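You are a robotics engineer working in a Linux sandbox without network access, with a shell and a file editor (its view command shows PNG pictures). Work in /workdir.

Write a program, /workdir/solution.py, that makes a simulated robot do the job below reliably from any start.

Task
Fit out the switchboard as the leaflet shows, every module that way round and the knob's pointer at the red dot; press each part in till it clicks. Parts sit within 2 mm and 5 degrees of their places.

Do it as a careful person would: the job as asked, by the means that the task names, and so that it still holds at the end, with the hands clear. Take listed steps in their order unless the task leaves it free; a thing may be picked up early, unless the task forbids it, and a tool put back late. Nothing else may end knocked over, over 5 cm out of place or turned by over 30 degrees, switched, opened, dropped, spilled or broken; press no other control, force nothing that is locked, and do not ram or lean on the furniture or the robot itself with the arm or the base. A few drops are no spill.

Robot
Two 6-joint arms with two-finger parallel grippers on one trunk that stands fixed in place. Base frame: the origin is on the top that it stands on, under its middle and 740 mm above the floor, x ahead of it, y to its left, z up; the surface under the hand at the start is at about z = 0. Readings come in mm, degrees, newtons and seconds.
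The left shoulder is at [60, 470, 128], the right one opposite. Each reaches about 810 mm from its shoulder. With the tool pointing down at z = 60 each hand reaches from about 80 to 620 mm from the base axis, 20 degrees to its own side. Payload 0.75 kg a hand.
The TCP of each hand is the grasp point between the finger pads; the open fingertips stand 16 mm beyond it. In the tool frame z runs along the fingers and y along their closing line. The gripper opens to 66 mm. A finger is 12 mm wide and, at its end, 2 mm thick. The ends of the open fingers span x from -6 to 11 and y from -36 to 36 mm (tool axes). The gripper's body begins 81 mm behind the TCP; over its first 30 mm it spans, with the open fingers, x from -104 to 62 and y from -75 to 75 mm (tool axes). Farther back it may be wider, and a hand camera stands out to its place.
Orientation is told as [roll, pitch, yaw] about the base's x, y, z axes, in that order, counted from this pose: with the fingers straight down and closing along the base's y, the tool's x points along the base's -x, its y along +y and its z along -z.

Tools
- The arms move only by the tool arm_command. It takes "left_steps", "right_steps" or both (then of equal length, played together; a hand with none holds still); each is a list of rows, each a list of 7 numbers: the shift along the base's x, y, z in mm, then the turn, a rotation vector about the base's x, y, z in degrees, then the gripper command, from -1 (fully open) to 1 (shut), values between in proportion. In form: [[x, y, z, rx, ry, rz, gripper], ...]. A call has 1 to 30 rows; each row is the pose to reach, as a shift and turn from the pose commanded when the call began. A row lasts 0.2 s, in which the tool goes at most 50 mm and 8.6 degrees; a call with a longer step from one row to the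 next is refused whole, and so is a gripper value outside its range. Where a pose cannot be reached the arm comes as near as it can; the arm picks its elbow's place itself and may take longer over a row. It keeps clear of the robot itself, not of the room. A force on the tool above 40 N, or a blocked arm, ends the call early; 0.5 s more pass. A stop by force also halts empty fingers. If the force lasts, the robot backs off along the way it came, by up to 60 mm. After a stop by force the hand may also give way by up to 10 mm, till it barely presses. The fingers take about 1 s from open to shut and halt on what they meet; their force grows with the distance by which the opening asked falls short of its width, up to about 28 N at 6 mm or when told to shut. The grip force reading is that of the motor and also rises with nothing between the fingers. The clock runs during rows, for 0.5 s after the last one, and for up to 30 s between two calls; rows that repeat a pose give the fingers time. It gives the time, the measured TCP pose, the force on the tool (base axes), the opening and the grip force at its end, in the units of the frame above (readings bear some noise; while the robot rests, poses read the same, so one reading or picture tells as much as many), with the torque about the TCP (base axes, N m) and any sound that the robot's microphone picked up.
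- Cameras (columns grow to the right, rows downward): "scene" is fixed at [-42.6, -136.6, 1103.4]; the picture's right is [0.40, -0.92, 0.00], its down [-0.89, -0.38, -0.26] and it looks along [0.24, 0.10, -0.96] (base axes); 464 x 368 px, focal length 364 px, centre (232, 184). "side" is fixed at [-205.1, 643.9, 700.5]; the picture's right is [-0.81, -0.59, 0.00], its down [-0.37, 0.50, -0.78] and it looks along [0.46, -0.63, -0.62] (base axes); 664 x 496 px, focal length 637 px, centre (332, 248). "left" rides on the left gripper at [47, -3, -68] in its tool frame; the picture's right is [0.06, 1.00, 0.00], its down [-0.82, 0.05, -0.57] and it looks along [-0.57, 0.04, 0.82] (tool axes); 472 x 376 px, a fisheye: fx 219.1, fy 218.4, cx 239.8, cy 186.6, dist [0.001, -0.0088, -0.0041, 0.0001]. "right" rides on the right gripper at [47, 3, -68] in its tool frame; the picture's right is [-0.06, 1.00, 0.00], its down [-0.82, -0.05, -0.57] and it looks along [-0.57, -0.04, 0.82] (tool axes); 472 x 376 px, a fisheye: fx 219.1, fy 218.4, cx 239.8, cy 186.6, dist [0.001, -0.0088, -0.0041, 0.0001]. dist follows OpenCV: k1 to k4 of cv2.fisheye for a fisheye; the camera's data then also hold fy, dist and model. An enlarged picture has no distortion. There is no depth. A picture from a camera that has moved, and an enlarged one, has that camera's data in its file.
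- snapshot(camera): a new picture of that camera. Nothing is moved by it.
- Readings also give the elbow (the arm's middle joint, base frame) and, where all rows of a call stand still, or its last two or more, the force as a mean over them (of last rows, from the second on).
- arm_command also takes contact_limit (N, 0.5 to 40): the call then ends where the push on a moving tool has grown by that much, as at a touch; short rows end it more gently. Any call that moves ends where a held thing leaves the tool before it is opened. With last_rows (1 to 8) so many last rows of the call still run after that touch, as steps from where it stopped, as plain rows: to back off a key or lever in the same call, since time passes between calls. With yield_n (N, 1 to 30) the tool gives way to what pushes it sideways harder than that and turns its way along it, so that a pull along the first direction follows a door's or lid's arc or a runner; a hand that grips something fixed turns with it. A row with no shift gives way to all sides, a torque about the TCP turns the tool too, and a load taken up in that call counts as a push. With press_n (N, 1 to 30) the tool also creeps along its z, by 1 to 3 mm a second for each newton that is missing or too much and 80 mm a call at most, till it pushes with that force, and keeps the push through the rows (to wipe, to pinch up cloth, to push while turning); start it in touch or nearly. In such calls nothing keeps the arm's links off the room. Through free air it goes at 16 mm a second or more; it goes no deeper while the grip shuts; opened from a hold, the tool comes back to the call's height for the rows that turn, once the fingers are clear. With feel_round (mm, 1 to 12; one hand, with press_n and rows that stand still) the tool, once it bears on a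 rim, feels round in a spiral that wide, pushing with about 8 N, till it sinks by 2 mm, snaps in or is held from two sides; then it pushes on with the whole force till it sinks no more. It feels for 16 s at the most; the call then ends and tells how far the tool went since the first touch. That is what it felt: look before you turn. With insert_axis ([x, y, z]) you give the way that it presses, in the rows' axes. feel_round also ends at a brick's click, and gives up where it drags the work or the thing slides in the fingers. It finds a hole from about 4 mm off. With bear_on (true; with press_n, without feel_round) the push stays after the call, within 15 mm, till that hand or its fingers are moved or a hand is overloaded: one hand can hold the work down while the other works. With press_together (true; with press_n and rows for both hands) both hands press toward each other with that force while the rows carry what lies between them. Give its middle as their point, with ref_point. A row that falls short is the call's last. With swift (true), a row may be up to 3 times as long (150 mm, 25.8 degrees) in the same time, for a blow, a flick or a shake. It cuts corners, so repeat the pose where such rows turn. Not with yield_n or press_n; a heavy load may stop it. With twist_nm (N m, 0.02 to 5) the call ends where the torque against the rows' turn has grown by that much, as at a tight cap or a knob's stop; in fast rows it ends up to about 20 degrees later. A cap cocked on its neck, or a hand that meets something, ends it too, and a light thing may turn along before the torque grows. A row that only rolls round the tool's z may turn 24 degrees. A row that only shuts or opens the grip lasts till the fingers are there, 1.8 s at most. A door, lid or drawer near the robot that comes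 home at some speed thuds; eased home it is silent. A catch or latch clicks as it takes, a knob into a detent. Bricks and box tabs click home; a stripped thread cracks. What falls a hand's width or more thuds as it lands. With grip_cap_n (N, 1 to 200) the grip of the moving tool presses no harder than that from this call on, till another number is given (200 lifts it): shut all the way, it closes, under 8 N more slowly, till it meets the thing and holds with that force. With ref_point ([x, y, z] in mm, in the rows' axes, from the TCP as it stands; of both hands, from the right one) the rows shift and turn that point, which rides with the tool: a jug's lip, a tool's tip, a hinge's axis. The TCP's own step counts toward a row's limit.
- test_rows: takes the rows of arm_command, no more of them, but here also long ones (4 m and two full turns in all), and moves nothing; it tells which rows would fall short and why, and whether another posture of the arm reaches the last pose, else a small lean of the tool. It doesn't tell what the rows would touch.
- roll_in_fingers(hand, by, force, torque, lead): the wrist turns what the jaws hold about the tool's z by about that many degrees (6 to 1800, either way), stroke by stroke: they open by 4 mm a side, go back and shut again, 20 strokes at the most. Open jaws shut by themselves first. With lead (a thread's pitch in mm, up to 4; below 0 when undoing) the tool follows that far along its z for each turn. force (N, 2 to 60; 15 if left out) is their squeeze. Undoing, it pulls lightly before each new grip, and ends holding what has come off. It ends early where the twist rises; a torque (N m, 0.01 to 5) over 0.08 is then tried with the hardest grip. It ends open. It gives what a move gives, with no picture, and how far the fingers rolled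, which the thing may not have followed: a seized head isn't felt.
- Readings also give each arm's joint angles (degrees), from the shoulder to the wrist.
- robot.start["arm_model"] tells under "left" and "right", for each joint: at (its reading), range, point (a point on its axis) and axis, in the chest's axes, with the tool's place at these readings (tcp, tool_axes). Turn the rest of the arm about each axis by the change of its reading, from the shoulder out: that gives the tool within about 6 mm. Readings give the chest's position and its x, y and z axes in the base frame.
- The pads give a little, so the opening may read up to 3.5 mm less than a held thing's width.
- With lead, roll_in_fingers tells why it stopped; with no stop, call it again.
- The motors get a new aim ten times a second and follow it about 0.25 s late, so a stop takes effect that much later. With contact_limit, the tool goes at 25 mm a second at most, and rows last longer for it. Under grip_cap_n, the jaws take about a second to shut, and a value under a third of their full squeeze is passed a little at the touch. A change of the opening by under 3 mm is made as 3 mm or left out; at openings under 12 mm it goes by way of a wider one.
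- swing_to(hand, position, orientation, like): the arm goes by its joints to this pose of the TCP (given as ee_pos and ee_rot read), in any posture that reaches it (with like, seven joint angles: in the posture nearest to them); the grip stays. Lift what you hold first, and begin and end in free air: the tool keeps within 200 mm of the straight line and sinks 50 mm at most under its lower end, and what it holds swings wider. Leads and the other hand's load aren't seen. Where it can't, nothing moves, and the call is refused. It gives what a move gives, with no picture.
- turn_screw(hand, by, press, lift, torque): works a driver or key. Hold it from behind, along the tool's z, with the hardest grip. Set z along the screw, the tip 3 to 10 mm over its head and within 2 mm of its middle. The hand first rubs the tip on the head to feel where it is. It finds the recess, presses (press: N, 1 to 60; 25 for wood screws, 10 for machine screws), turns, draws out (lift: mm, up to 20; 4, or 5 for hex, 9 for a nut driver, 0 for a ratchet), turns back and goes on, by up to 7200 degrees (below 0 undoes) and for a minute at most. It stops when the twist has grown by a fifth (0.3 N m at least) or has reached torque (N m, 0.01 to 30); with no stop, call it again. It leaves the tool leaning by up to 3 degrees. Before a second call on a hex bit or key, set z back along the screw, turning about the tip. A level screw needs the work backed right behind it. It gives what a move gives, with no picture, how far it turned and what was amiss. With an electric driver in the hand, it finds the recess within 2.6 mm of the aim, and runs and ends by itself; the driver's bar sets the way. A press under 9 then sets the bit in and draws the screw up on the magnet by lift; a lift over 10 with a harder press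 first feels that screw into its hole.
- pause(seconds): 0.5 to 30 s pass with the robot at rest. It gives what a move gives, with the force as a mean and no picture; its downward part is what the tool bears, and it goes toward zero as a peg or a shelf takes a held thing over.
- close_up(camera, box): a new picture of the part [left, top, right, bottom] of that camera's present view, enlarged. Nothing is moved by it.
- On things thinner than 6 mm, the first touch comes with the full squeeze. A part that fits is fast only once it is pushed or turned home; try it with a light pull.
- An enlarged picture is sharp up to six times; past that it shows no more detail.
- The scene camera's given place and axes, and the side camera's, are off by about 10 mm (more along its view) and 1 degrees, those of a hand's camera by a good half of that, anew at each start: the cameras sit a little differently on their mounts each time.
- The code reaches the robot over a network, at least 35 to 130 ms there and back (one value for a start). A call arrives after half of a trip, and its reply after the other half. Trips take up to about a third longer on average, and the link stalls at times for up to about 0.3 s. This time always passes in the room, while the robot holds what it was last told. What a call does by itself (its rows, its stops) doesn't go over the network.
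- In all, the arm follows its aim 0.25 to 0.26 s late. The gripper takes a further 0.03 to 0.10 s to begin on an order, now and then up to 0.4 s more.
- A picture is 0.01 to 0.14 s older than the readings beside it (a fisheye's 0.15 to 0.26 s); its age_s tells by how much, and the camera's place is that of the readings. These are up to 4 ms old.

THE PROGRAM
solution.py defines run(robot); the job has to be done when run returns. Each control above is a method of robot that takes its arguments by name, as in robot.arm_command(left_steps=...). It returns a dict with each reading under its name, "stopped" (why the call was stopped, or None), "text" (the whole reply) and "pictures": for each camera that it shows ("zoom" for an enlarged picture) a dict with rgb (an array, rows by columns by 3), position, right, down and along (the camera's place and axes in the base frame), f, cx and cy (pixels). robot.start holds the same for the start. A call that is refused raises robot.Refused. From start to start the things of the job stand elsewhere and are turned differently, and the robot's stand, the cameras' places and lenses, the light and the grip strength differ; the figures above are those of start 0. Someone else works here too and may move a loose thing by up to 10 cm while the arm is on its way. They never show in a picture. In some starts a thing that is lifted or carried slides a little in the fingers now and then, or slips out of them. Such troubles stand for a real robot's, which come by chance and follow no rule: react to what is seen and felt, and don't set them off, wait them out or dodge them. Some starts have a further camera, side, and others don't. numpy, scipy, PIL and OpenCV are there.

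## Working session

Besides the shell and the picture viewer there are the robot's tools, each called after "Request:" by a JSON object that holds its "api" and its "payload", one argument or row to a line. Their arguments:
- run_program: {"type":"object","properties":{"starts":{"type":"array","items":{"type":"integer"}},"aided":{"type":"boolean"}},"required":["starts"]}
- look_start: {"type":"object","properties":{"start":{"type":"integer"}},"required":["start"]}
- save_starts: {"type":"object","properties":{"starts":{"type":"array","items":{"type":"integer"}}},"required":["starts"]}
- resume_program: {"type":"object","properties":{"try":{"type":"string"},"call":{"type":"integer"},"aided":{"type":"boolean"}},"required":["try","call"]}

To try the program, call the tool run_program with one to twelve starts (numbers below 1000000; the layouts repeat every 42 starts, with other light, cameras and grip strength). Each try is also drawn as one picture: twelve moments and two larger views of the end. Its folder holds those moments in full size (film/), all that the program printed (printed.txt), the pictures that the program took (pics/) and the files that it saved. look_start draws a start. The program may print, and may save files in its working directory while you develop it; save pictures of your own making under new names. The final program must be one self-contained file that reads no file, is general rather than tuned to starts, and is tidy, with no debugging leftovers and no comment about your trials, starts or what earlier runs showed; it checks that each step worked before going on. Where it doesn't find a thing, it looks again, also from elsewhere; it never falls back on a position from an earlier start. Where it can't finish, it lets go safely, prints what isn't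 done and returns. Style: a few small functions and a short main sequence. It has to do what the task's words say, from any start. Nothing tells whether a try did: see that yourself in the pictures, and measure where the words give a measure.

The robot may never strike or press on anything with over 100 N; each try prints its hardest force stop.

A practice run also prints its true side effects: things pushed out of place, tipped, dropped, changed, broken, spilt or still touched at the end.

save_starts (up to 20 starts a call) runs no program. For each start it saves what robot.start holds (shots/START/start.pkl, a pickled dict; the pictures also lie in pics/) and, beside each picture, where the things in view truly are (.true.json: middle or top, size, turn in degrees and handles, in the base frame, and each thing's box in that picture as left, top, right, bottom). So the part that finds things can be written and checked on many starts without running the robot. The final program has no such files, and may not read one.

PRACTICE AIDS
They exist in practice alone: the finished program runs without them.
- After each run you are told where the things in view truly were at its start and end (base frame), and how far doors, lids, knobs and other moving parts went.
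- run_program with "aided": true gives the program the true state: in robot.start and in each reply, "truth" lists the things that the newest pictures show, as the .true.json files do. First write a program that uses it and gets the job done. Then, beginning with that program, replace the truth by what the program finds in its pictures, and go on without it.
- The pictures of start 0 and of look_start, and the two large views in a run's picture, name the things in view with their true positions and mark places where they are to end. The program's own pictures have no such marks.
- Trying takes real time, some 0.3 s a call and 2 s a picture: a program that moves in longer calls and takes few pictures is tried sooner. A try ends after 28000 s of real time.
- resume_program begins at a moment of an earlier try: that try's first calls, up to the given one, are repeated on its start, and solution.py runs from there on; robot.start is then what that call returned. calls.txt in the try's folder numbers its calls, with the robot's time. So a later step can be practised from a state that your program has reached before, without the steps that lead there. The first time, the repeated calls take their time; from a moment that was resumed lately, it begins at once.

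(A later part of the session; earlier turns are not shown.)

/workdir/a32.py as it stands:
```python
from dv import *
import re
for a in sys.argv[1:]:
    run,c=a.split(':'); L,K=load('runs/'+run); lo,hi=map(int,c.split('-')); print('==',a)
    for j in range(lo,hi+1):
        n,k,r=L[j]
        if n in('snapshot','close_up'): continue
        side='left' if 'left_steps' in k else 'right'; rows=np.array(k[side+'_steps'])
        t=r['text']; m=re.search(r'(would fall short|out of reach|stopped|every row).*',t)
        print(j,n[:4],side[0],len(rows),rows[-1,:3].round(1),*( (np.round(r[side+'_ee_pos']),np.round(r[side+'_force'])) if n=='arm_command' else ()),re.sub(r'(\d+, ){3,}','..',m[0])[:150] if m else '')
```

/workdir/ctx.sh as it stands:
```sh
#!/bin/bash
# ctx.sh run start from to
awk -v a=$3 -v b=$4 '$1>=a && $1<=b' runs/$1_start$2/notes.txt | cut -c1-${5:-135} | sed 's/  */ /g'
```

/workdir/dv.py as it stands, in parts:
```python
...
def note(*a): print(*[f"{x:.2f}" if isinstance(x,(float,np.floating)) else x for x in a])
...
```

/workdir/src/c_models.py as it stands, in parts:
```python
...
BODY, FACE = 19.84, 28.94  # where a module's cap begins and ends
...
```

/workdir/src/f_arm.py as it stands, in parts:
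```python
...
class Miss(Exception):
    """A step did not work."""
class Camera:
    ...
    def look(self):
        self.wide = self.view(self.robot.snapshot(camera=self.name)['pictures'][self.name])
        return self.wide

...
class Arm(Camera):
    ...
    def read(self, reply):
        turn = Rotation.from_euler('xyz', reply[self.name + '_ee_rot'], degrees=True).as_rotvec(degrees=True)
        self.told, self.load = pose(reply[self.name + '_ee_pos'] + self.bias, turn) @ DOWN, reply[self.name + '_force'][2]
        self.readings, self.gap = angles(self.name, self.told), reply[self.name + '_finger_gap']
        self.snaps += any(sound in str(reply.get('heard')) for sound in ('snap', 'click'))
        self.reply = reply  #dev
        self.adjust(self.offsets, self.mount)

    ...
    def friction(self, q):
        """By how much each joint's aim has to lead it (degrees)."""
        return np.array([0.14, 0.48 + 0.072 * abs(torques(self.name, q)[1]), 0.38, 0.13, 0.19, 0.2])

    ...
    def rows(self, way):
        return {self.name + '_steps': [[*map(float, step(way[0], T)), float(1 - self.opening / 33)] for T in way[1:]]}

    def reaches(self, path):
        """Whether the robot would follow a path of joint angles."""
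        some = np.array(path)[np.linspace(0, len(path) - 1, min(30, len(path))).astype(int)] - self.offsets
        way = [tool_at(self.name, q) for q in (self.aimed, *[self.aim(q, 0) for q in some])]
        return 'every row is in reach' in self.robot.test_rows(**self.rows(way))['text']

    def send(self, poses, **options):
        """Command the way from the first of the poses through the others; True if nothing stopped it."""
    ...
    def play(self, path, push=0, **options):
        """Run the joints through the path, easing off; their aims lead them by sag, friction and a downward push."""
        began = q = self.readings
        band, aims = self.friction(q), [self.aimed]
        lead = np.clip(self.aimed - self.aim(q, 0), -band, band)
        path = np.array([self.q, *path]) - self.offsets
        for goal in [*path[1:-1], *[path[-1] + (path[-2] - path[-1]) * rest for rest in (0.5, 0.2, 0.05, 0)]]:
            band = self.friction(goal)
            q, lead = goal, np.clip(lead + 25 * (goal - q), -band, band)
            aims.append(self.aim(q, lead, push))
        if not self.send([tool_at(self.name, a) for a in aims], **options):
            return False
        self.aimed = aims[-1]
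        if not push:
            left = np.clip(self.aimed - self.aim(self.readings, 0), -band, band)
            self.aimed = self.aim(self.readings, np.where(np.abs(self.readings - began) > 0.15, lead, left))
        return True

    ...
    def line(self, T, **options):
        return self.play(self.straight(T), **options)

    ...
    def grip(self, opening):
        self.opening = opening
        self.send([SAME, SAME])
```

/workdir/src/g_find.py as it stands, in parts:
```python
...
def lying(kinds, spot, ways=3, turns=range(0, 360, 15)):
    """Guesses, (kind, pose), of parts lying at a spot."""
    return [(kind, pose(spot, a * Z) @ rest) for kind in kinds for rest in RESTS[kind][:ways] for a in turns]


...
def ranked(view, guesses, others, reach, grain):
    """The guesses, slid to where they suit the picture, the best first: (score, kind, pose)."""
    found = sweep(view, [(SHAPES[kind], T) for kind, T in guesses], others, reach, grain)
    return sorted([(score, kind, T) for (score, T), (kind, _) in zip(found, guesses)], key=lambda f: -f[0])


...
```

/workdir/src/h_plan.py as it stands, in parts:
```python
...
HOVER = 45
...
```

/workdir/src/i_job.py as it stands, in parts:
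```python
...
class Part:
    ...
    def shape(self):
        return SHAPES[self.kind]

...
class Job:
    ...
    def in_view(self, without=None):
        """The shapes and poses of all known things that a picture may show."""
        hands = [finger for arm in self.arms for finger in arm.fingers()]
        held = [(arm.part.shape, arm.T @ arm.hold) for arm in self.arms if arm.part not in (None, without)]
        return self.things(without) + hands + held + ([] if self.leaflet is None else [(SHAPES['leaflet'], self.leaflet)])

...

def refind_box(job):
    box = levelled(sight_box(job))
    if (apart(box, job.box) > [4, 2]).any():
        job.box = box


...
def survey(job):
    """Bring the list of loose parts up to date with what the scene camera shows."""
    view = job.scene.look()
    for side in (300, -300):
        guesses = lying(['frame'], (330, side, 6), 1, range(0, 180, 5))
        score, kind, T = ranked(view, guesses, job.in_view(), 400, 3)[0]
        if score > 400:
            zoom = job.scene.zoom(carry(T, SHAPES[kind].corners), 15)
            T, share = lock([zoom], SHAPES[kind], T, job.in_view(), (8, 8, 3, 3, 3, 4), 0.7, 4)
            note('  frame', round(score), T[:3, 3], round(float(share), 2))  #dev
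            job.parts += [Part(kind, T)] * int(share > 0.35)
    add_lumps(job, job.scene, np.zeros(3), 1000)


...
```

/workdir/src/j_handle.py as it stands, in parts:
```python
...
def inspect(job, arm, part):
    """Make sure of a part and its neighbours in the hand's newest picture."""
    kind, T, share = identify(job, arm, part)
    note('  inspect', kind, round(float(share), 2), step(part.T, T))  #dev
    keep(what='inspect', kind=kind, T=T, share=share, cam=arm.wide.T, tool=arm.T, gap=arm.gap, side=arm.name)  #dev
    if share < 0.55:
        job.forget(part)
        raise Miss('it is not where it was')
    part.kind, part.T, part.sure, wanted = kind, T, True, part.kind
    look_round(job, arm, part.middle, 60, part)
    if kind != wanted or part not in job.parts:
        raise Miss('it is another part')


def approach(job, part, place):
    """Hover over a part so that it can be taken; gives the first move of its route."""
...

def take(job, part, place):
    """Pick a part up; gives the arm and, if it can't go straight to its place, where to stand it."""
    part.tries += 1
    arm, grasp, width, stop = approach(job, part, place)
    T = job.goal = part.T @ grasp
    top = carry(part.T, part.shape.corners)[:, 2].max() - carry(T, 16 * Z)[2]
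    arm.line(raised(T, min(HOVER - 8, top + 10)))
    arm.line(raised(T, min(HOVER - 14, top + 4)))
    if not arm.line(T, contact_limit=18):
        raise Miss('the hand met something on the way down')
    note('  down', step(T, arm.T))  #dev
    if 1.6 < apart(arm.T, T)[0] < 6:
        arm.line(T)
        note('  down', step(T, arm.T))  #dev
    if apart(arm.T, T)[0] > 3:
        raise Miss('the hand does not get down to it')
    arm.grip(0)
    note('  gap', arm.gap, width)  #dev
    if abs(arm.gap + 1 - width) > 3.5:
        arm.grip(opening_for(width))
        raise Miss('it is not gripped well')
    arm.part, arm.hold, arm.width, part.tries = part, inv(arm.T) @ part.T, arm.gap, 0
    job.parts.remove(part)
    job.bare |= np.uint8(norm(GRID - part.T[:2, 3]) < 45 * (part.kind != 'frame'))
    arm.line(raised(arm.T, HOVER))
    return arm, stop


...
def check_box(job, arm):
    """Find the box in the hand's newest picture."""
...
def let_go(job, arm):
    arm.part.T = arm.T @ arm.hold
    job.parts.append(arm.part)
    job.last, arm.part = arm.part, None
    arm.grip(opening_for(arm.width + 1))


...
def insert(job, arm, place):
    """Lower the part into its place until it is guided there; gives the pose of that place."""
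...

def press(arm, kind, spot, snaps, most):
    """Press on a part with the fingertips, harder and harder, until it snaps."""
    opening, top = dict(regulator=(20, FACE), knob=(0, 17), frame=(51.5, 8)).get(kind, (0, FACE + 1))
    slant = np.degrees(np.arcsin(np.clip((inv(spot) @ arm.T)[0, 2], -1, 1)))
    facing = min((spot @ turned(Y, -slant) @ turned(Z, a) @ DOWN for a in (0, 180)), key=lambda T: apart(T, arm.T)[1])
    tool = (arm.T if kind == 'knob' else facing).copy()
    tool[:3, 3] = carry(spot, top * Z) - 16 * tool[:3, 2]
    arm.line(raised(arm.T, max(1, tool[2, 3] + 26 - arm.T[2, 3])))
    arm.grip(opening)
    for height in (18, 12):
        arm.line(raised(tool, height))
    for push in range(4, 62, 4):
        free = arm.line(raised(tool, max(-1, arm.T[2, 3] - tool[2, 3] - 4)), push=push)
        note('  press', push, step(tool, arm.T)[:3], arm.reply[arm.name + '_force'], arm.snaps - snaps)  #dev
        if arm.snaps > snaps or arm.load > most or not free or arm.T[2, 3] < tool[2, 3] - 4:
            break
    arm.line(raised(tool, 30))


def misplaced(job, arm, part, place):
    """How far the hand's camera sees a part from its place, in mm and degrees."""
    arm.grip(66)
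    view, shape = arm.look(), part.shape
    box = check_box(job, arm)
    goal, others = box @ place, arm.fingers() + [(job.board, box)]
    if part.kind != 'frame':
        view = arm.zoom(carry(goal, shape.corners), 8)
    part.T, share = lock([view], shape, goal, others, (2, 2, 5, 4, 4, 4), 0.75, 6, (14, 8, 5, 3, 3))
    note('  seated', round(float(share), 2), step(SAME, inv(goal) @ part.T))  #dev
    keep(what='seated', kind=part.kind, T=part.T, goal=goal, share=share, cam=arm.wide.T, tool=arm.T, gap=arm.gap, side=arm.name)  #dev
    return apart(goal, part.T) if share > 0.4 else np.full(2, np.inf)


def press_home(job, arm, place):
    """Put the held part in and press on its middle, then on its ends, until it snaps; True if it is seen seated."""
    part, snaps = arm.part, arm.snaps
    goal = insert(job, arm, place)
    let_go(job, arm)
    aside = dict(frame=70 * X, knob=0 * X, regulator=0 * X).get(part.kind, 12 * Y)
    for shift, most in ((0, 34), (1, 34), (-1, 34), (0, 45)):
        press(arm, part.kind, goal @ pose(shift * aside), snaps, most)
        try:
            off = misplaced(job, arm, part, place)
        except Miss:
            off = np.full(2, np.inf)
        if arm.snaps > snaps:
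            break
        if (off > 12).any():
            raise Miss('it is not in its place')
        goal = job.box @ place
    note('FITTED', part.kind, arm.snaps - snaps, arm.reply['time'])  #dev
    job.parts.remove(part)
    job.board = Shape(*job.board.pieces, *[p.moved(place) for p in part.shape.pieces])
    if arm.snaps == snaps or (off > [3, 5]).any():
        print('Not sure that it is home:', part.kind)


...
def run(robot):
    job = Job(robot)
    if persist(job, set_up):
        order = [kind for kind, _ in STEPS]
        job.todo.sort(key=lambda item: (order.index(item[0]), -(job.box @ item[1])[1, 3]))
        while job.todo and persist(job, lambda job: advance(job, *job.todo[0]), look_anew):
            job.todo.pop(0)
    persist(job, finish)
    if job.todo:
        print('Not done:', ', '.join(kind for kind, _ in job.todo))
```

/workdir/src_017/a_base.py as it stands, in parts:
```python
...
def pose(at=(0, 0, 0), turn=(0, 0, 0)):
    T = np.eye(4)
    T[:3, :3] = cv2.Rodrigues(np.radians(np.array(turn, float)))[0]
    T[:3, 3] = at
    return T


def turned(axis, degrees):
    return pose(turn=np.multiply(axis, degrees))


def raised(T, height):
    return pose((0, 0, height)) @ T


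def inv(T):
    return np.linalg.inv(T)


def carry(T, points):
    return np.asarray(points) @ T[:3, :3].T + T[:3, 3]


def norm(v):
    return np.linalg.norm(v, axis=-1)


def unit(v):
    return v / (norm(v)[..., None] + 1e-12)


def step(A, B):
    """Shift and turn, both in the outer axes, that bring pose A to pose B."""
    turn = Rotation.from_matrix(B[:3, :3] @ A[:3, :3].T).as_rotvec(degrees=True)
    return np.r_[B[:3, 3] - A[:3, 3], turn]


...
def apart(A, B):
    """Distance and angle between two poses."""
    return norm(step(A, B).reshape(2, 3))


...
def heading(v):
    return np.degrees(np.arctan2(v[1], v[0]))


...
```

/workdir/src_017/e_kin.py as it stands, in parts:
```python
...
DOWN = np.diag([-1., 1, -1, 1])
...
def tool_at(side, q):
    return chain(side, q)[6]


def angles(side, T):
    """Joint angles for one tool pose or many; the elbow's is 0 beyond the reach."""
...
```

```bash
cd /workdir; python3 a32.py 018_start42:676-680 018_start44:408-412 018_start50:758-762 018_start52:949-990 018_start46:908-912 | cut -c1-210; ./ctx.sh 018 52 940 1010 | grep -v refused; ./ctx.sh 018 48 100 150
```

```text
== 018_start42:676-680
676 test r 16 [-158.2  180.2 -154.9] would fall short: row 16 (row 16: the arm would meet the robot's body; short by 14.0 mm and 0.0 degrees; no clear posture reaches the last pose from h
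677 test r 26 [-158.2  180.2 -154.9] would fall short: row 26 (row 26: the arm would meet the robot's body; short by 11.0 mm and 0.0 degrees; no clear posture reaches the last pose from h
678 test r 30 [-158.2  180.2 -154.9] every row is in reach
679 arm_ r 30 [-160.3  179.9 -143. ] [ 173. -383.   97.] [ 1. -1.  5.] out of reach, approached as far as the arm can: row 30 (row 30: the arm would meet the robot's body; short by 4.0 mm and 1.0 degrees)
680 arm_ r 1 [ 0.  0. 40.] [ 169. -384.  129.] [ 2. -0. -6.] 
== 018_start44:408-412
410 test l 17 [ 20.   31.4 -58.4] every row is in reach
411 arm_ l 20 [ 17.7  31.4 -61.1] [206. 402.  68.] [ 1. -1.  5.] out of reach, approached as far as the arm can: row 19 (row 19: the arm would meet the robot's body; short by 6.0 mm and 0.0 degrees)
412 arm_ l 1 [ 0.  0. 40.] [204. 402. 101.] [ 1. -1. -7.] 
== 018_start50:758-762
758 test l 30 [-0.7 -4.8  7.2] would fall short: row ..30 (row 25: joint 6 at its end (1 is at the shoulder); short by 4.0 mm and 129.0 degrees; another posture of the arm reaches t
759 test l 30 [-0.7 -4.8  7.2] would fall short: row 30 (row 30: joint 6 at its end (1 is at the shoulder); short by 5.0 mm and 115.0 degrees; another posture of the arm reaches the
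760 test l 30 [-0.7 -4.8  7.2] would fall short: row 30 (row 30: joint 6 at its end (1 is at the shoulder); short by 2.0 mm and 116.0 degrees; another posture of the arm reaches the
761 arm_ l 29 [-89.1  92.1   9.3] [ 44. 327. 101.] [ 4. -6. -2.] out of reach, approached as far as the arm can: row 24 (row 24: the arm would meet the robot's body; short by 13.0 mm and 4.0 degrees)
762 arm_ l 1 [ 0.  0. 40.] [ 42. 331. 137.] [-0.  1. -6.] 
== 018_start52:949-990
952 test r 2 [  2.6   2.8 -44.5] every row is in reach
953 arm_ r 4 [  0.8   0.3 -26.6] [ 171. -368.   46.] [-1.  1.  6.] 
954 arm_ r 4 [ 0.  -0.4 -6. ] [ 171. -368.   40.] [-0. -0.  5.] 
955 arm_ r 4 [ -0.1  -0.3 -14.8] [ 171. -368.   37.] [1. 1. 4.] out of reach, approached as far as the arm can: row 1 (row 1: the arm would meet the robot's body; short by 6.0 mm and 0.0 degrees)
956 arm_ r 1 [ 0.  0. 40.] [ 169. -372.   70.] [ 1.  1. -6.] 
957 test r 18 [ 150.7 -191.6  163.8] every row is in reach
958 arm_ r 21 [ 150.9 -191.9  159.4] [ 321. -561.  236.] [-0.  1.  5.] 
966 test r 12 [-149.7  194.2 -165. ] every row is in reach
967 arm_ r 15 [-150.8  192.4 -167.9] [ 171. -369.   70.] [-0. -1.  5.] 
970 test r 2 [  1.1   0.9 -43.3] would fall short: row 1, 2 (row 1: the arm would meet the robot's body; short by 20.0 mm and 1.0 degrees; no clear posture reaches the last pose from 
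971 test r 7 [1.4 0.8 2.3] every row is in reach
972 arm_ r 10 [ 0.6 -1.6 -0.7] [ 172. -369.   69.] [0. 0. 5.] 
975 test r 2 [ -0.2   3.4 -41.4] every row is in reach
976 arm_ r 4 [ -1.8   1.1 -23.6] [ 171. -369.   45.] [ 1. -0.  5.] 
977 arm_ r 4 [ 0.6  0.2 -5.9] [ 172. -368.   40.] [ 1. -0.  5.] 
978 arm_ r 4 [  0.1  -1.1 -14.9] [ 171. -369.   29.] [1. 0. 4.] out of reach, approached as far as the arm can: row 3 (row 3: the arm would meet the robot's body; short by 3.0 mm and 0.0 degrees)
979 arm_ r 1 [ 0.  0. 40.] [ 170. -373.   62.] [ 0.  1. -6.] 
980 test r 13 [ 149.7 -191.1  171.6] every row is in reach
981 arm_ r 16 [ 149.9 -191.4  167.2] [ 320. -561.  235.] [1. 1. 4.] 
988 test r 22 [-148.5  194.  -164.4] every row is in reach
989 arm_ r 25 [-149.6  192.2 -167.3] [ 171. -370.   73.] [0. 0. 5.] out of reach, approached as far as the arm can: row 25 (row 25: the arm would meet the robot's body; short by 4.0 mm and 0.0 degrees)
990 arm_ r 1 [ 0.  0. 40.] [ 171. -371.  104.] [ 2.  2. -5.] 
== 018_start46:908-912
908 arm_ l 1 [0. 0. 0.] [442. 257.  28.] [ 1. -2.  2.] 
909 arm_ l 5 [ 2.1 -1.1 55.8] [442. 256.  70.] [ 1. -0. -7.] 
910 test l 11 [-109.7 -282.7   33.7] every row is in reach
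911 arm_ l 14 [-110.7 -282.8   42.5] [404.  53. 113.] [-1.  1. -2.] stopped in row 8 (left hand): the held thing left the tool; the commanded pose is now the measured one
912 arm_ l 1 [0. 0. 0.] [404.  53. 113.] [-1.  2. -0.] 
 940 press 4 [-0.61 -0.62 6.36] [0.5, 0.9, 4.0] 0
 941 press 8 [-1.19 -1.23 -0.77] [3.0, 1.4, 15.4] 0
 942 press 12 [-1.5 -1.24 -1.77] [-0.9, -0.8, 19.6] 1
 945 box 0.89 [ 1.03 0.1 1.02 0.05 0.17 -0.25]
 946 seated 0.78 [ 0.5 -0.44 -1.45 -1.64 0.52 -0.01]
 946 FITTED fuse 1 1096.00
 946 route knob right cost 2.20 2.40 lean 14.00 direct
 950 inspect knob 1.00 [ 0.53 0.92 -0.12 1.53 0.21 0.04]
 951 lump right [ 84 -378] regulator [ 73. -390. 20.] 180 -168 0.37
 951 route knob right cost 1.20 2.40 lean 14.00 direct
 955 STOP right [ 171.38 -359.79 34.51] None 39.90
 955 MISS the hand met something on the way down
 960 box [307.87 -11.57 39.7 ] 87.18 1.00
 962 frame 957 [792.08 560. 5.79] 0.11
 963 frame 688 [ 360.99 -297.47 5.11] 0.84
 964 lump scene [174 597] fuse [180. 610. 15.] 180 -161 0.51
 965 on box knob [338. 67. 58.] 89 0.01
 965 route knob right cost 3.90 1.40 lean 14.00 direct
 969 inspect knob 0.96 [ 0.5 -0.87 -0.85 0.34 0.55 -0.25]
 969 route knob right cost 2.90 1.40 lean 14.00 direct
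 970 route knob right cost 2.60 2.40 lean 14.00 direct
 974 inspect knob 0.92 [-0.3 0.5 0.83 -0.96 -0.81 0.03]
 974 route knob right cost 2.00 2.40 lean 14.00 direct
 978 STOP right [ 170.93 -360.34 26.64] None 39.90
 978 MISS the hand met something on the way down
 983 box [307.9 -11.58 39.63] 87.18 0.99
 985 frame 932 [794.28 561.92 6.04] 0.12
 986 lump scene [174 591] fuse [180. 610. 15.] 180 -71 0.54
 987 on box knob [338. 68. 59.] 88 0.01
 987 route knob right cost 3.70 1.60 lean 14.00 direct
 989 STOP right [ 169.83 -360.79 70.15] None 39.90
 989 MISS stopped on the way
 994 box [307.91 -11.58 39.59] 87.18 1.00
 996 frame 958 [794.26 561.99 6.06] 0.12
 997 lump scene [174 594] fuse [180. 610. 15.] 180 -161 0.50
 998 on box knob [338. 68. 59.] 89 0.01
 998 route knob right cost 4.30 1.70 lean 7.00 direct
1002 inspect knob 0.98 [ 0.55 0.27 -0.68 -0.33 0.3 -1.46]
1002 route knob right cost 3.30 1.70 lean 7.00 direct
1003 route knob right cost 2.80 2.70 lean 7.00 direct
1007 inspect knob 0.96 [-0.01 -0.04 -0.53 -1.6 0.54 0.62]
1008 lump right [ 84 -387] fuse [ 92. -395. 15.] 180 -77 0.28
1008 route knob right cost 2.00 2.70 lean 7.00 direct
 100 frame 1753 [450.64 258.59 3.63] 0.99
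 101 frame 1632 [ 448.88 -347.81 7.57] 0.98
 102 lump scene [216 102] regulator [215. 100. 21.] 2 -14 1.00
 103 lump scene [258 183] socket [254. 181. 15.] 1 126 1.00
 104 lump scene [ 372 -276] socket [ 369. -277. 15.] 1 -22 0.99
 105 lump scene [165 207] light [165. 208. 11.] 85 -29 0.89
 106 lump scene [ 222 -126] light [ 221. -127. 16.] 0 -29 1.00
 107 lump scene [ 348 -345] bell [ 351. -350. 11.] 85 49 0.91
 108 lump scene [ 21 -303] power [ 22. -302. 11.] 85 -62 0.94
 109 lump scene [ 30 -165] fuse [ 27. -158. 15.] 0 130 0.90
 110 lump scene [ 48 216] light [ 46. 223. 11.] 84 180 0.98
 111 lump scene [ 177 -219] light [ 180. -219. 11.] 83 124 0.91
 112 lump scene [318 177] light [325. 179. 11.] 84 100 0.94
 113 lump scene [ 291 -414] knob [ 292. -415. 9.] 1 145 1.00
 114 lump scene [276 312] power [279. 307. 11.] 85 15 0.80
 114 route light left cost 7.00 7.30 lean 49.00 [228. 21. 0.]
 118 inspect light 1.00 [ 2.05 3.58 -1.75 0.66 -0.58 -0.05]
 118 route light left cost 0.90 12.30 lean 84.00 [103. 151.86 8.9 ]
 122 poor light 0.68
 122 inspect light 0.68 [-0.44 -0.93 0.99 -0.9 -0.31 0.59]
 122 route light left cost 2.60 7.30 lean 49.00 [228. 21. 0.]
 126 inspect light 1.00 [ 0.48 0.85 -1.03 1.17 0.2 -0.59]
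 126 route light left cost 0.90 12.30 lean 84.00 [103. 151.86 8.9 ]
 130 inspect light 0.72 [-0.32 -0.77 0.96 -1.11 -0.09 0.5 ]
 130 route light left cost 2.60 7.30 lean 49.00 [228. 21. 0.]
 134 inspect light 1.00 [ 0.47 0.47 -0.83 1.15 -0.17 -0.54]
 134 route light left cost 0.90 12.30 lean 84.00 [103. 151.86 8.9 ]
 138 poor light 0.69
 138 inspect light 0.69 [-0.28 -0.48 0.97 -1.43 0. 0.55]
 138 route light left cost 2.60 7.30 lean 49.00 [228. 21. 0.]
 142 inspect light 0.96 [ 0.07 0.81 -1.08 1.61 0.03 -0.54]
 142 route light left cost 0.80 12.30 lean 84.00 [103. 151.86 8.9 ]
 146 poor light 0.66
 146 inspect light 0.66 [-0.37 -0.8 0.94 -1.46 0.05 0.65]
 146 MISS no way to take it
```

```bash
cd /workdir; cp -r src src_018; python3 - <<'E'
import re
def sub(f,a,b):
    s=open('src/'+f).read(); assert s.count(a)==1,(f,a,s.count(a)); open('src/'+f,'w').write(s.replace(a,b))
sub('f_arm.py','''        return {self.name + '_steps': [[*map(float, step(way[0], T)), float(1 - self.opening / 33)] for T in way[1:]]}

    def reaches(self, path):
        """Whether the robot would follow a path of joint angles."""
        some = np.array(path)[np.linspace(0, len(path) - 1, min(30, len(path))).astype(int)] - self.offsets
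        way = [tool_at(self.name, q) for q in (self.aimed, *[self.aim(q, 0) for q in some])]
        return 'every row is in reach' in self.robot.test_rows(**self.rows(way))['text']
''','''        """The rows that lead from the first pose through the others; their turn runs on past half a circle."""
        rows = np.array([step(way[0], T) for T in way])
        for before, turn in zip(rows[:, 3:], rows[1:, 3:]):
            turn[:] = min(turn, turn - 360 * unit(turn), key=lambda t: norm(t - before))
        return {self.name + '_steps': [[*row, float(1 - self.opening / 33)] for row in rows[1:].tolist()]}

    def aims(self, path, push=0):
        """The aims that take the joints through a path, easing off; they lead by sag, friction and a downward push."""
        q, aims = self.readings, [self.aimed]
        lead = np.clip(self.aimed - self.aim(q, 0), -self.friction(q), self.friction(q))
        path = np.array([self.q, *path]) - self.offsets
        for goal in [*path[1:-1], *[path[-1] + (path[-2] - path[-1]) * rest for rest in (0.5, 0.2, 0.05, 0)]]:
            q, lead = goal, np.clip(lead + 25 * (goal - q), -self.friction(goal), self.friction(goal))
            aims.append(self.aim(q, lead, push))
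        return np.array(aims), lead

    def reaches(self, path):
        """Whether the robot would follow a path of joint angles."""
        aims, _ = self.aims(path)
        way = [tool_at(self.name, q) for q in aims[np.linspace(0, len(aims) - 1, min(31, len(aims))).astype(int)]]
        return 'every row is in reach' in self.robot.test_rows(**self.rows(way))['text']
''')
s=open('src/f_arm.py').read()
a=s.index('        """Run the joints through the path, easing off;'); b=s.index('        if not self.send([tool_at(self.name, a) for a in aims]')
s=s[:a]+'''        """Run the joints through a path; True if nothing stopped them."""
        began, (aims, lead) = self.readings, self.aims(path, push)
'''+s[b:]
s=s.replace('''            left = np.clip(self.aimed - self.aim(self.readings, 0), -band, band)
''','''            band = self.friction(self.readings)
            left = np.clip(self.aimed - self.aim(self.readings, 0), -band, band)
''')
open('src/f_arm.py','w').write(s)

sub('i_job.py','''        guesses = lying(['frame'], (330, side, 6), 1, range(0, 180, 5))
        score, kind, T = ranked(view, guesses, job.in_view(), 400, 3)[0]
        if score > 400:
''','''        guesses = lying(['frame'], (330, side, 6), 1, heading(job.box[:3, 0]) + np.arange(-90, 90, 5))
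        score, kind, T = ranked(view, guesses, job.in_view(), 400, 3)[0]
        if score > 400 and all(norm(p.middle - T[:3, 3]) > 40 for p in job.parts if p.kind == kind):
''')

sub('j_handle.py','''    part.kind, part.T, part.sure, wanted = kind, T, True, part.kind
''','''    part.kind, part.T, part.sure, wanted = kind, T, True, part.kind
    job.parts = [p for p in job.parts if p is part or norm(p.middle - part.middle) > 15]
''')
s=open('src/j_handle.py').read()
a=s.index('def take(job'); b=s.index("    arm.grip(0)\n    note('  gap'")
s=s[:a]+'''def descend(arm, T, height):
    """Bring the open hand down to the pose T, the last stretch with care; once more if it ends beside it."""
    aim = T
    arm.line(raised(T, height + 6))
    for tolerance in (2.4, 2.8, 3.5):
        arm.line(raised(aim, height))
        if not arm.line(aim, contact_limit=18):
            raise Miss('the hand met something on the way down')
        note('  down', step(T, arm.T))  #dev
        if apart(arm.T, T)[0] < tolerance:
            return
        aim = pose(np.clip(0.6 * step(arm.T, T)[:3], -2, 2)) @ aim
        arm.line(raised(aim, height + 6))
    raise Miss('the hand does not get down to it')


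def take(job, part, place):
    """Pick a part up; gives the arm and, if it can't go straight to its place, where to stand it."""
    part.tries += 1
    arm, grasp, width, stop = approach(job, part, place)
    T = job.goal = part.T @ grasp
    top = carry(part.T, part.shape.corners)[:, 2].max() - carry(T, 16 * Z)[2]
    descend(arm, T, min(HOVER - 14, top + 4))
'''+s[b:]
s=s.replace('''    aim = T
    arm.line(raised(T, height + 6))
    for tolerance in (2.4, 2.8, 3.5):
        arm.line(raised(aim, height))
''','''    aim = T
    for tolerance in (2.4, 2.8, 3.5):
        arm.line(raised(aim, height + 6))
        arm.line(raised(aim, height))
''').replace('''@ aim
        arm.line(raised(aim, height + 6))
    raise''','''@ aim
    raise''')
a=s.index('def press(arm'); b=s.index('def misplaced(')
s=s[:a]+'''def bear_down(arm, tool, snaps, most):
    """Push down toward a tool pose, harder and harder, until something snaps."""
    for push in range(4, 62, 4):
        free = arm.line(raised(tool, max(-1, arm.T[2, 3] - tool[2, 3] - 4)), push=push)
        note('  press', push, step(tool, arm.T)[[0, 1, 2, 5]], arm.reply[arm.name + '_force'], arm.snaps - snaps)  #dev
        if arm.snaps > snaps or arm.load > most or not free or arm.T[2, 3] < tool[2, 3] - 4:
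            return


def press(arm, kind, spot, snaps, most):
    """Press on a part with the fingertips."""
    opening, top = dict(regulator=(20, FACE), knob=(0, 17), frame=(51.5, 8)).get(kind, (0, FACE + 1))
    slant = np.degrees(np.arcsin(np.clip((inv(spot) @ arm.T)[0, 2], -1, 1)))
    facing = min((spot @ turned(Y, -slant) @ turned(Z, a) @ DOWN for a in (0, 180)), key=lambda T: apart(T, arm.T)[1])
    tool = (arm.T if kind == 'knob' else facing).copy()
    tool[:3, 3] = carry(spot, top * Z) - 16 * tool[:3, 2]
    arm.line(raised(arm.T, max(1, tool[2, 3] + 26 - arm.T[2, 3])))
    arm.grip(opening)
    for height in (18, 12):
        arm.line(raised(tool, height))
    bear_down(arm, tool, snaps, most)


'''+s[b:]
a=s.index('def press_home('); b=s.index("    note('FITTED'")
s=s[:a]+'''def press_home(job, arm, place):
    """Put the held part in and press on its middle, then on its ends, until it snaps."""
    part, snaps = arm.part, arm.snaps
    goal = insert(job, arm, place)
    if part.kind == 'knob':  # it spins freely, so it is pushed on while the fingers still hold it
        bear_down(arm, goal @ inv(arm.hold), snaps, 34)
        arm.line(arm.T)
    let_go(job, arm)
    aside = dict(frame=70 * X, knob=0 * X, regulator=0 * X).get(part.kind, 12 * Y)
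    for shift, most in ((0, 34), (1, 34), (-1, 34), (0, 45)):
        if arm.snaps == snaps:
            press(arm, part.kind, goal @ pose(shift * aside), snaps, most)
        arm.line(raised(arm.T, 30))
        off = misplaced(job, arm, part, place)
        if arm.snaps > snaps or (off > 12).any():
            break
        goal = job.box @ place
    if arm.snaps == snaps and (off > [2, 5]).any():
        raise Miss('it is not in its place')
'''+s[b:]
s=s.replace('''    view, shape = arm.look(), part.shape
    box = check_box(job, arm)
''','''    view, shape = arm.look(), part.shape
    try:
        box = check_box(job, arm)
    except Miss:
        return np.full(2, np.inf)
''')
s=s.replace('''    refind_box(job)
    survey(job)
    survey_box''','''    refind_box(job)
    if len(job.failed) % 6 == 0:
        job.parts = []
    survey(job)
    survey_box''')
s=s.replace("(order.index(item[0]), -(job.box @ item[1])[1, 3])","(order.index(item[0]), -item[1][1, 3], -(job.box @ item[1])[1, 3])")
open('src/j_handle.py','w').write(s)
E
./make.sh dev; diff -r src_018 src | head -220; grep -h -B8 -A3 "FITTED knob" runs/018_start4[25]/notes.txt | cut -c1-140
```

```text
1516 solution.py
diff -r src_018/f_arm.py src/f_arm.py
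69c69,83
<         return {self.name + '_steps': [[*map(float, step(way[0], T)), float(1 - self.opening / 33)] for T in way[1:]]}
---
>         """The rows that lead from the first pose through the others; their turn runs on past half a circle."""
>         rows = np.array([step(way[0], T) for T in way])
>         for before, turn in zip(rows[:, 3:], rows[1:, 3:]):
>             turn[:] = min(turn, turn - 360 * unit(turn), key=lambda t: norm(t - before))
>         return {self.name + '_steps': [[*row, float(1 - self.opening / 33)] for row in rows[1:].tolist()]}
> 
>     def aims(self, path, push=0):
>         """The aims that take the joints through a path, easing off; they lead by sag, friction and a downward push."""
>         q, aims = self.readings, [self.aimed]
>         lead = np.clip(self.aimed - self.aim(q, 0), -self.friction(q), self.friction(q))
>         path = np.array([self.q, *path]) - self.offsets
>         for goal in [*path[1:-1], *[path[-1] + (path[-2] - path[-1]) * rest for rest in (0.5, 0.2, 0.05, 0)]]:
>             q, lead = goal, np.clip(lead + 25 * (goal - q), -self.friction(goal), self.friction(goal))
>             aims.append(self.aim(q, lead, push))
>         return np.array(aims), lead
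73,74c87,88
<         some = np.array(path)[np.linspace(0, len(path) - 1, min(30, len(path))).astype(int)] - self.offsets
<         way = [tool_at(self.name, q) for q in (self.aimed, *[self.aim(q, 0) for q in some])]
---
>         aims, _ = self.aims(path)
>         way = [tool_at(self.name, q) for q in aims[np.linspace(0, len(aims) - 1, min(31, len(aims))).astype(int)]]
94,102c108,109
<         """Run the joints through the path, easing off; their aims lead them by sag, friction and a downward push."""
<         began = q = self.readings
<         band, aims = self.friction(q), [self.aimed]
<         lead = np.clip(self.aimed - self.aim(q, 0), -band, band)
<         path = np.array([self.q, *path]) - self.offsets
<         for goal in [*path[1:-1], *[path[-1] + (path[-2] - path[-1]) * rest for rest in (0.5, 0.2, 0.05, 0)]]:
<             band = self.friction(goal)
<             q, lead = goal, np.clip(lead + 25 * (goal - q), -band, band)
<             aims.append(self.aim(q, lead, push))
---
>         """Run the joints through a path; True if nothing stopped them."""
>         began, (aims, lead) = self.readings, self.aims(path, push)
106a114
>             band = self.friction(self.readings)
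diff -r src_018/i_job.py src/i_job.py
180c180
<         guesses = lying(['frame'], (330, side, 6), 1, range(0, 180, 5))
---
>         guesses = lying(['frame'], (330, side, 6), 1, heading(job.box[:3, 0]) + np.arange(-90, 90, 5))
182c182
<         if score > 400:
---
>         if score > 400 and all(norm(p.middle - T[:3, 3]) > 40 for p in job.parts if p.kind == kind):
diff -r src_018/j_handle.py src/j_handle.py
11a12
>     job.parts = [p for p in job.parts if p is part or norm(p.middle - part.middle) > 15]
42a44,58
> def descend(arm, T, height):
>     """Bring the open hand down to the pose T, the last stretch with care; once more if it ends beside it."""
>     aim = T
>     for tolerance in (2.4, 2.8, 3.5):
>         arm.line(raised(aim, height + 6))
>         arm.line(raised(aim, height))
>         if not arm.line(aim, contact_limit=18):
>             raise Miss('the hand met something on the way down')
>         note('  down', step(T, arm.T))  #dev
>         if apart(arm.T, T)[0] < tolerance:
>             return
>         aim = pose(np.clip(0.6 * step(arm.T, T)[:3], -2, 2)) @ aim
>     raise Miss('the hand does not get down to it')
> 
> 
49,58c65
<     arm.line(raised(T, min(HOVER - 8, top + 10)))
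<     arm.line(raised(T, min(HOVER - 14, top + 4)))
<     if not arm.line(T, contact_limit=18):
<         raise Miss('the hand met something on the way down')
<     note('  down', step(T, arm.T))  #dev
<     if 1.6 < apart(arm.T, T)[0] < 6:
<         arm.line(T)
<         note('  down', step(T, arm.T))  #dev
<     if apart(arm.T, T)[0] > 3:
<         raise Miss('the hand does not get down to it')
---
>     descend(arm, T, min(HOVER - 14, top + 4))
167a175,183
> def bear_down(arm, tool, snaps, most):
>     """Push down toward a tool pose, harder and harder, until something snaps."""
>     for push in range(4, 62, 4):
>         free = arm.line(raised(tool, max(-1, arm.T[2, 3] - tool[2, 3] - 4)), push=push)
>         note('  press', push, step(tool, arm.T)[[0, 1, 2, 5]], arm.reply[arm.name + '_force'], arm.snaps - snaps)  #dev
>         if arm.snaps > snaps or arm.load > most or not free or arm.T[2, 3] < tool[2, 3] - 4:
>             return
> 
> 
169c185
<     """Press on a part with the fingertips, harder and harder, until it snaps."""
---
>     """Press on a part with the fingertips."""
179,184c195
<     for push in range(4, 62, 4):
<         free = arm.line(raised(tool, max(-1, arm.T[2, 3] - tool[2, 3] - 4)), push=push)
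<         note('  press', push, step(tool, arm.T)[:3], arm.reply[arm.name + '_force'], arm.snaps - snaps)  #dev
<         if arm.snaps > snaps or arm.load > most or not free or arm.T[2, 3] < tool[2, 3] - 4:
<             break
<     arm.line(raised(tool, 30))
---
>     bear_down(arm, tool, snaps, most)
191c202,205
<     box = check_box(job, arm)
---
>     try:
>         box = check_box(job, arm)
>     except Miss:
>         return np.full(2, np.inf)
202c216
<     """Put the held part in and press on its middle, then on its ends, until it snaps; True if it is seen seated."""
---
>     """Put the held part in and press on its middle, then on its ends, until it snaps."""
204a219,221
>     if part.kind == 'knob':  # it spins freely, so it is pushed on while the fingers still hold it
>         bear_down(arm, goal @ inv(arm.hold), snaps, 34)
>         arm.line(arm.T)
208,213c225,229
<         press(arm, part.kind, goal @ pose(shift * aside), snaps, most)
<         try:
<             off = misplaced(job, arm, part, place)
<         except Miss:
<             off = np.full(2, np.inf)
<         if arm.snaps > snaps:
---
>         if arm.snaps == snaps:
>             press(arm, part.kind, goal @ pose(shift * aside), snaps, most)
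>         arm.line(raised(arm.T, 30))
>         off = misplaced(job, arm, part, place)
>         if arm.snaps > snaps or (off > 12).any():
215,216d230
<         if (off > 12).any():
<             raise Miss('it is not in its place')
217a232,233
>     if arm.snaps == snaps and (off > [2, 5]).any():
>         raise Miss('it is not in its place')
266a283,284
>     if len(job.failed) % 6 == 0:
>         job.parts = []
310c328
<         job.todo.sort(key=lambda item: (order.index(item[0]), -(job.box @ item[1])[1, 3]))
---
>         job.todo.sort(key=lambda item: (order.index(item[0]), -item[1][1, 3], -(job.box @ item[1])[1, 3]))
 849   in [ 0.53 -0.33  5.22 -0.09  0.16  0.09] [1.2, 3.6, 3.2] 6
 850   in [ 0.5  -0.04  0.8  -0.14  0.03  0.1 ] [0.6, -0.7, 8.1] 6
 856   press 4 [-0.81  0.07  5.9 ] [1.2, 0.9, 4.4] 0
 857   press 8 [ 0.02 -0.71  2.59] [2.9, 6.0, 1.5] 0
 858   press 12 [ 0.03 -0.39  1.09] [0.3, 1.1, 20.9] 0
 859   press 16 [-0.38 -1.19  0.37] [-2.4, -7.7, 19.8] 1
 862   box 0.82 [ 0.04  0.1   0.79  0.02 -0.19  0.01]
 863   seated 0.96 [0.08 0.37 0.03 1.03 0.32 4.08]
 863 FITTED knob 1 996.50
 868   inspect frame 0.82 [-2.89  0.16 -3.1  -1.64  4.06 -0.24]
 868 MISS no way to bring it
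 872 box [190.06 -34.    39.26] -85.53 0.97
--
1053   in [ 0.3  -0.08  7.71 -0.06 -0.29  0.31] [-1.2, -0.2, 2.9] 12
1054   in [ 0.54 -0.06  0.55  0.24 -0.05 -0.13] [-2.9, -4.9, 3.3] 12
1060   press 4 [-0.64 -1.25  5.33] [3.6, 5.3, 3.6] 0
1061   press 8 [-1.73 -0.77  2.12] [-5.8, -7.9, 12.9] 0
1062   press 12 [-1.53 -0.67  2.22] [-12.1, -12.8, 13.2] 0
1063   press 16 [-1.23 -1.18  1.71] [1.9, 3.8, 25.5] 1
1066   box 0.95 [ 0.17  0.04  1.16 -0.21  0.44 -0.02]
1067   seated 1.00 [ 0.67  0.38 -0.64 -0.48  0.21 -0.3 ]
1067 FITTED knob 1 1214.90
1067   route frame left cost 1.50 7.80 lean 0.00 [150. 138.   0.]
1072   inspect frame 0.90 [-0.82 -1.16 -1.   -0.32 -1.1  -0.18]
1072   route frame left cost 0.40 7.80 lean 0.00 [150. 138.   0.]
```

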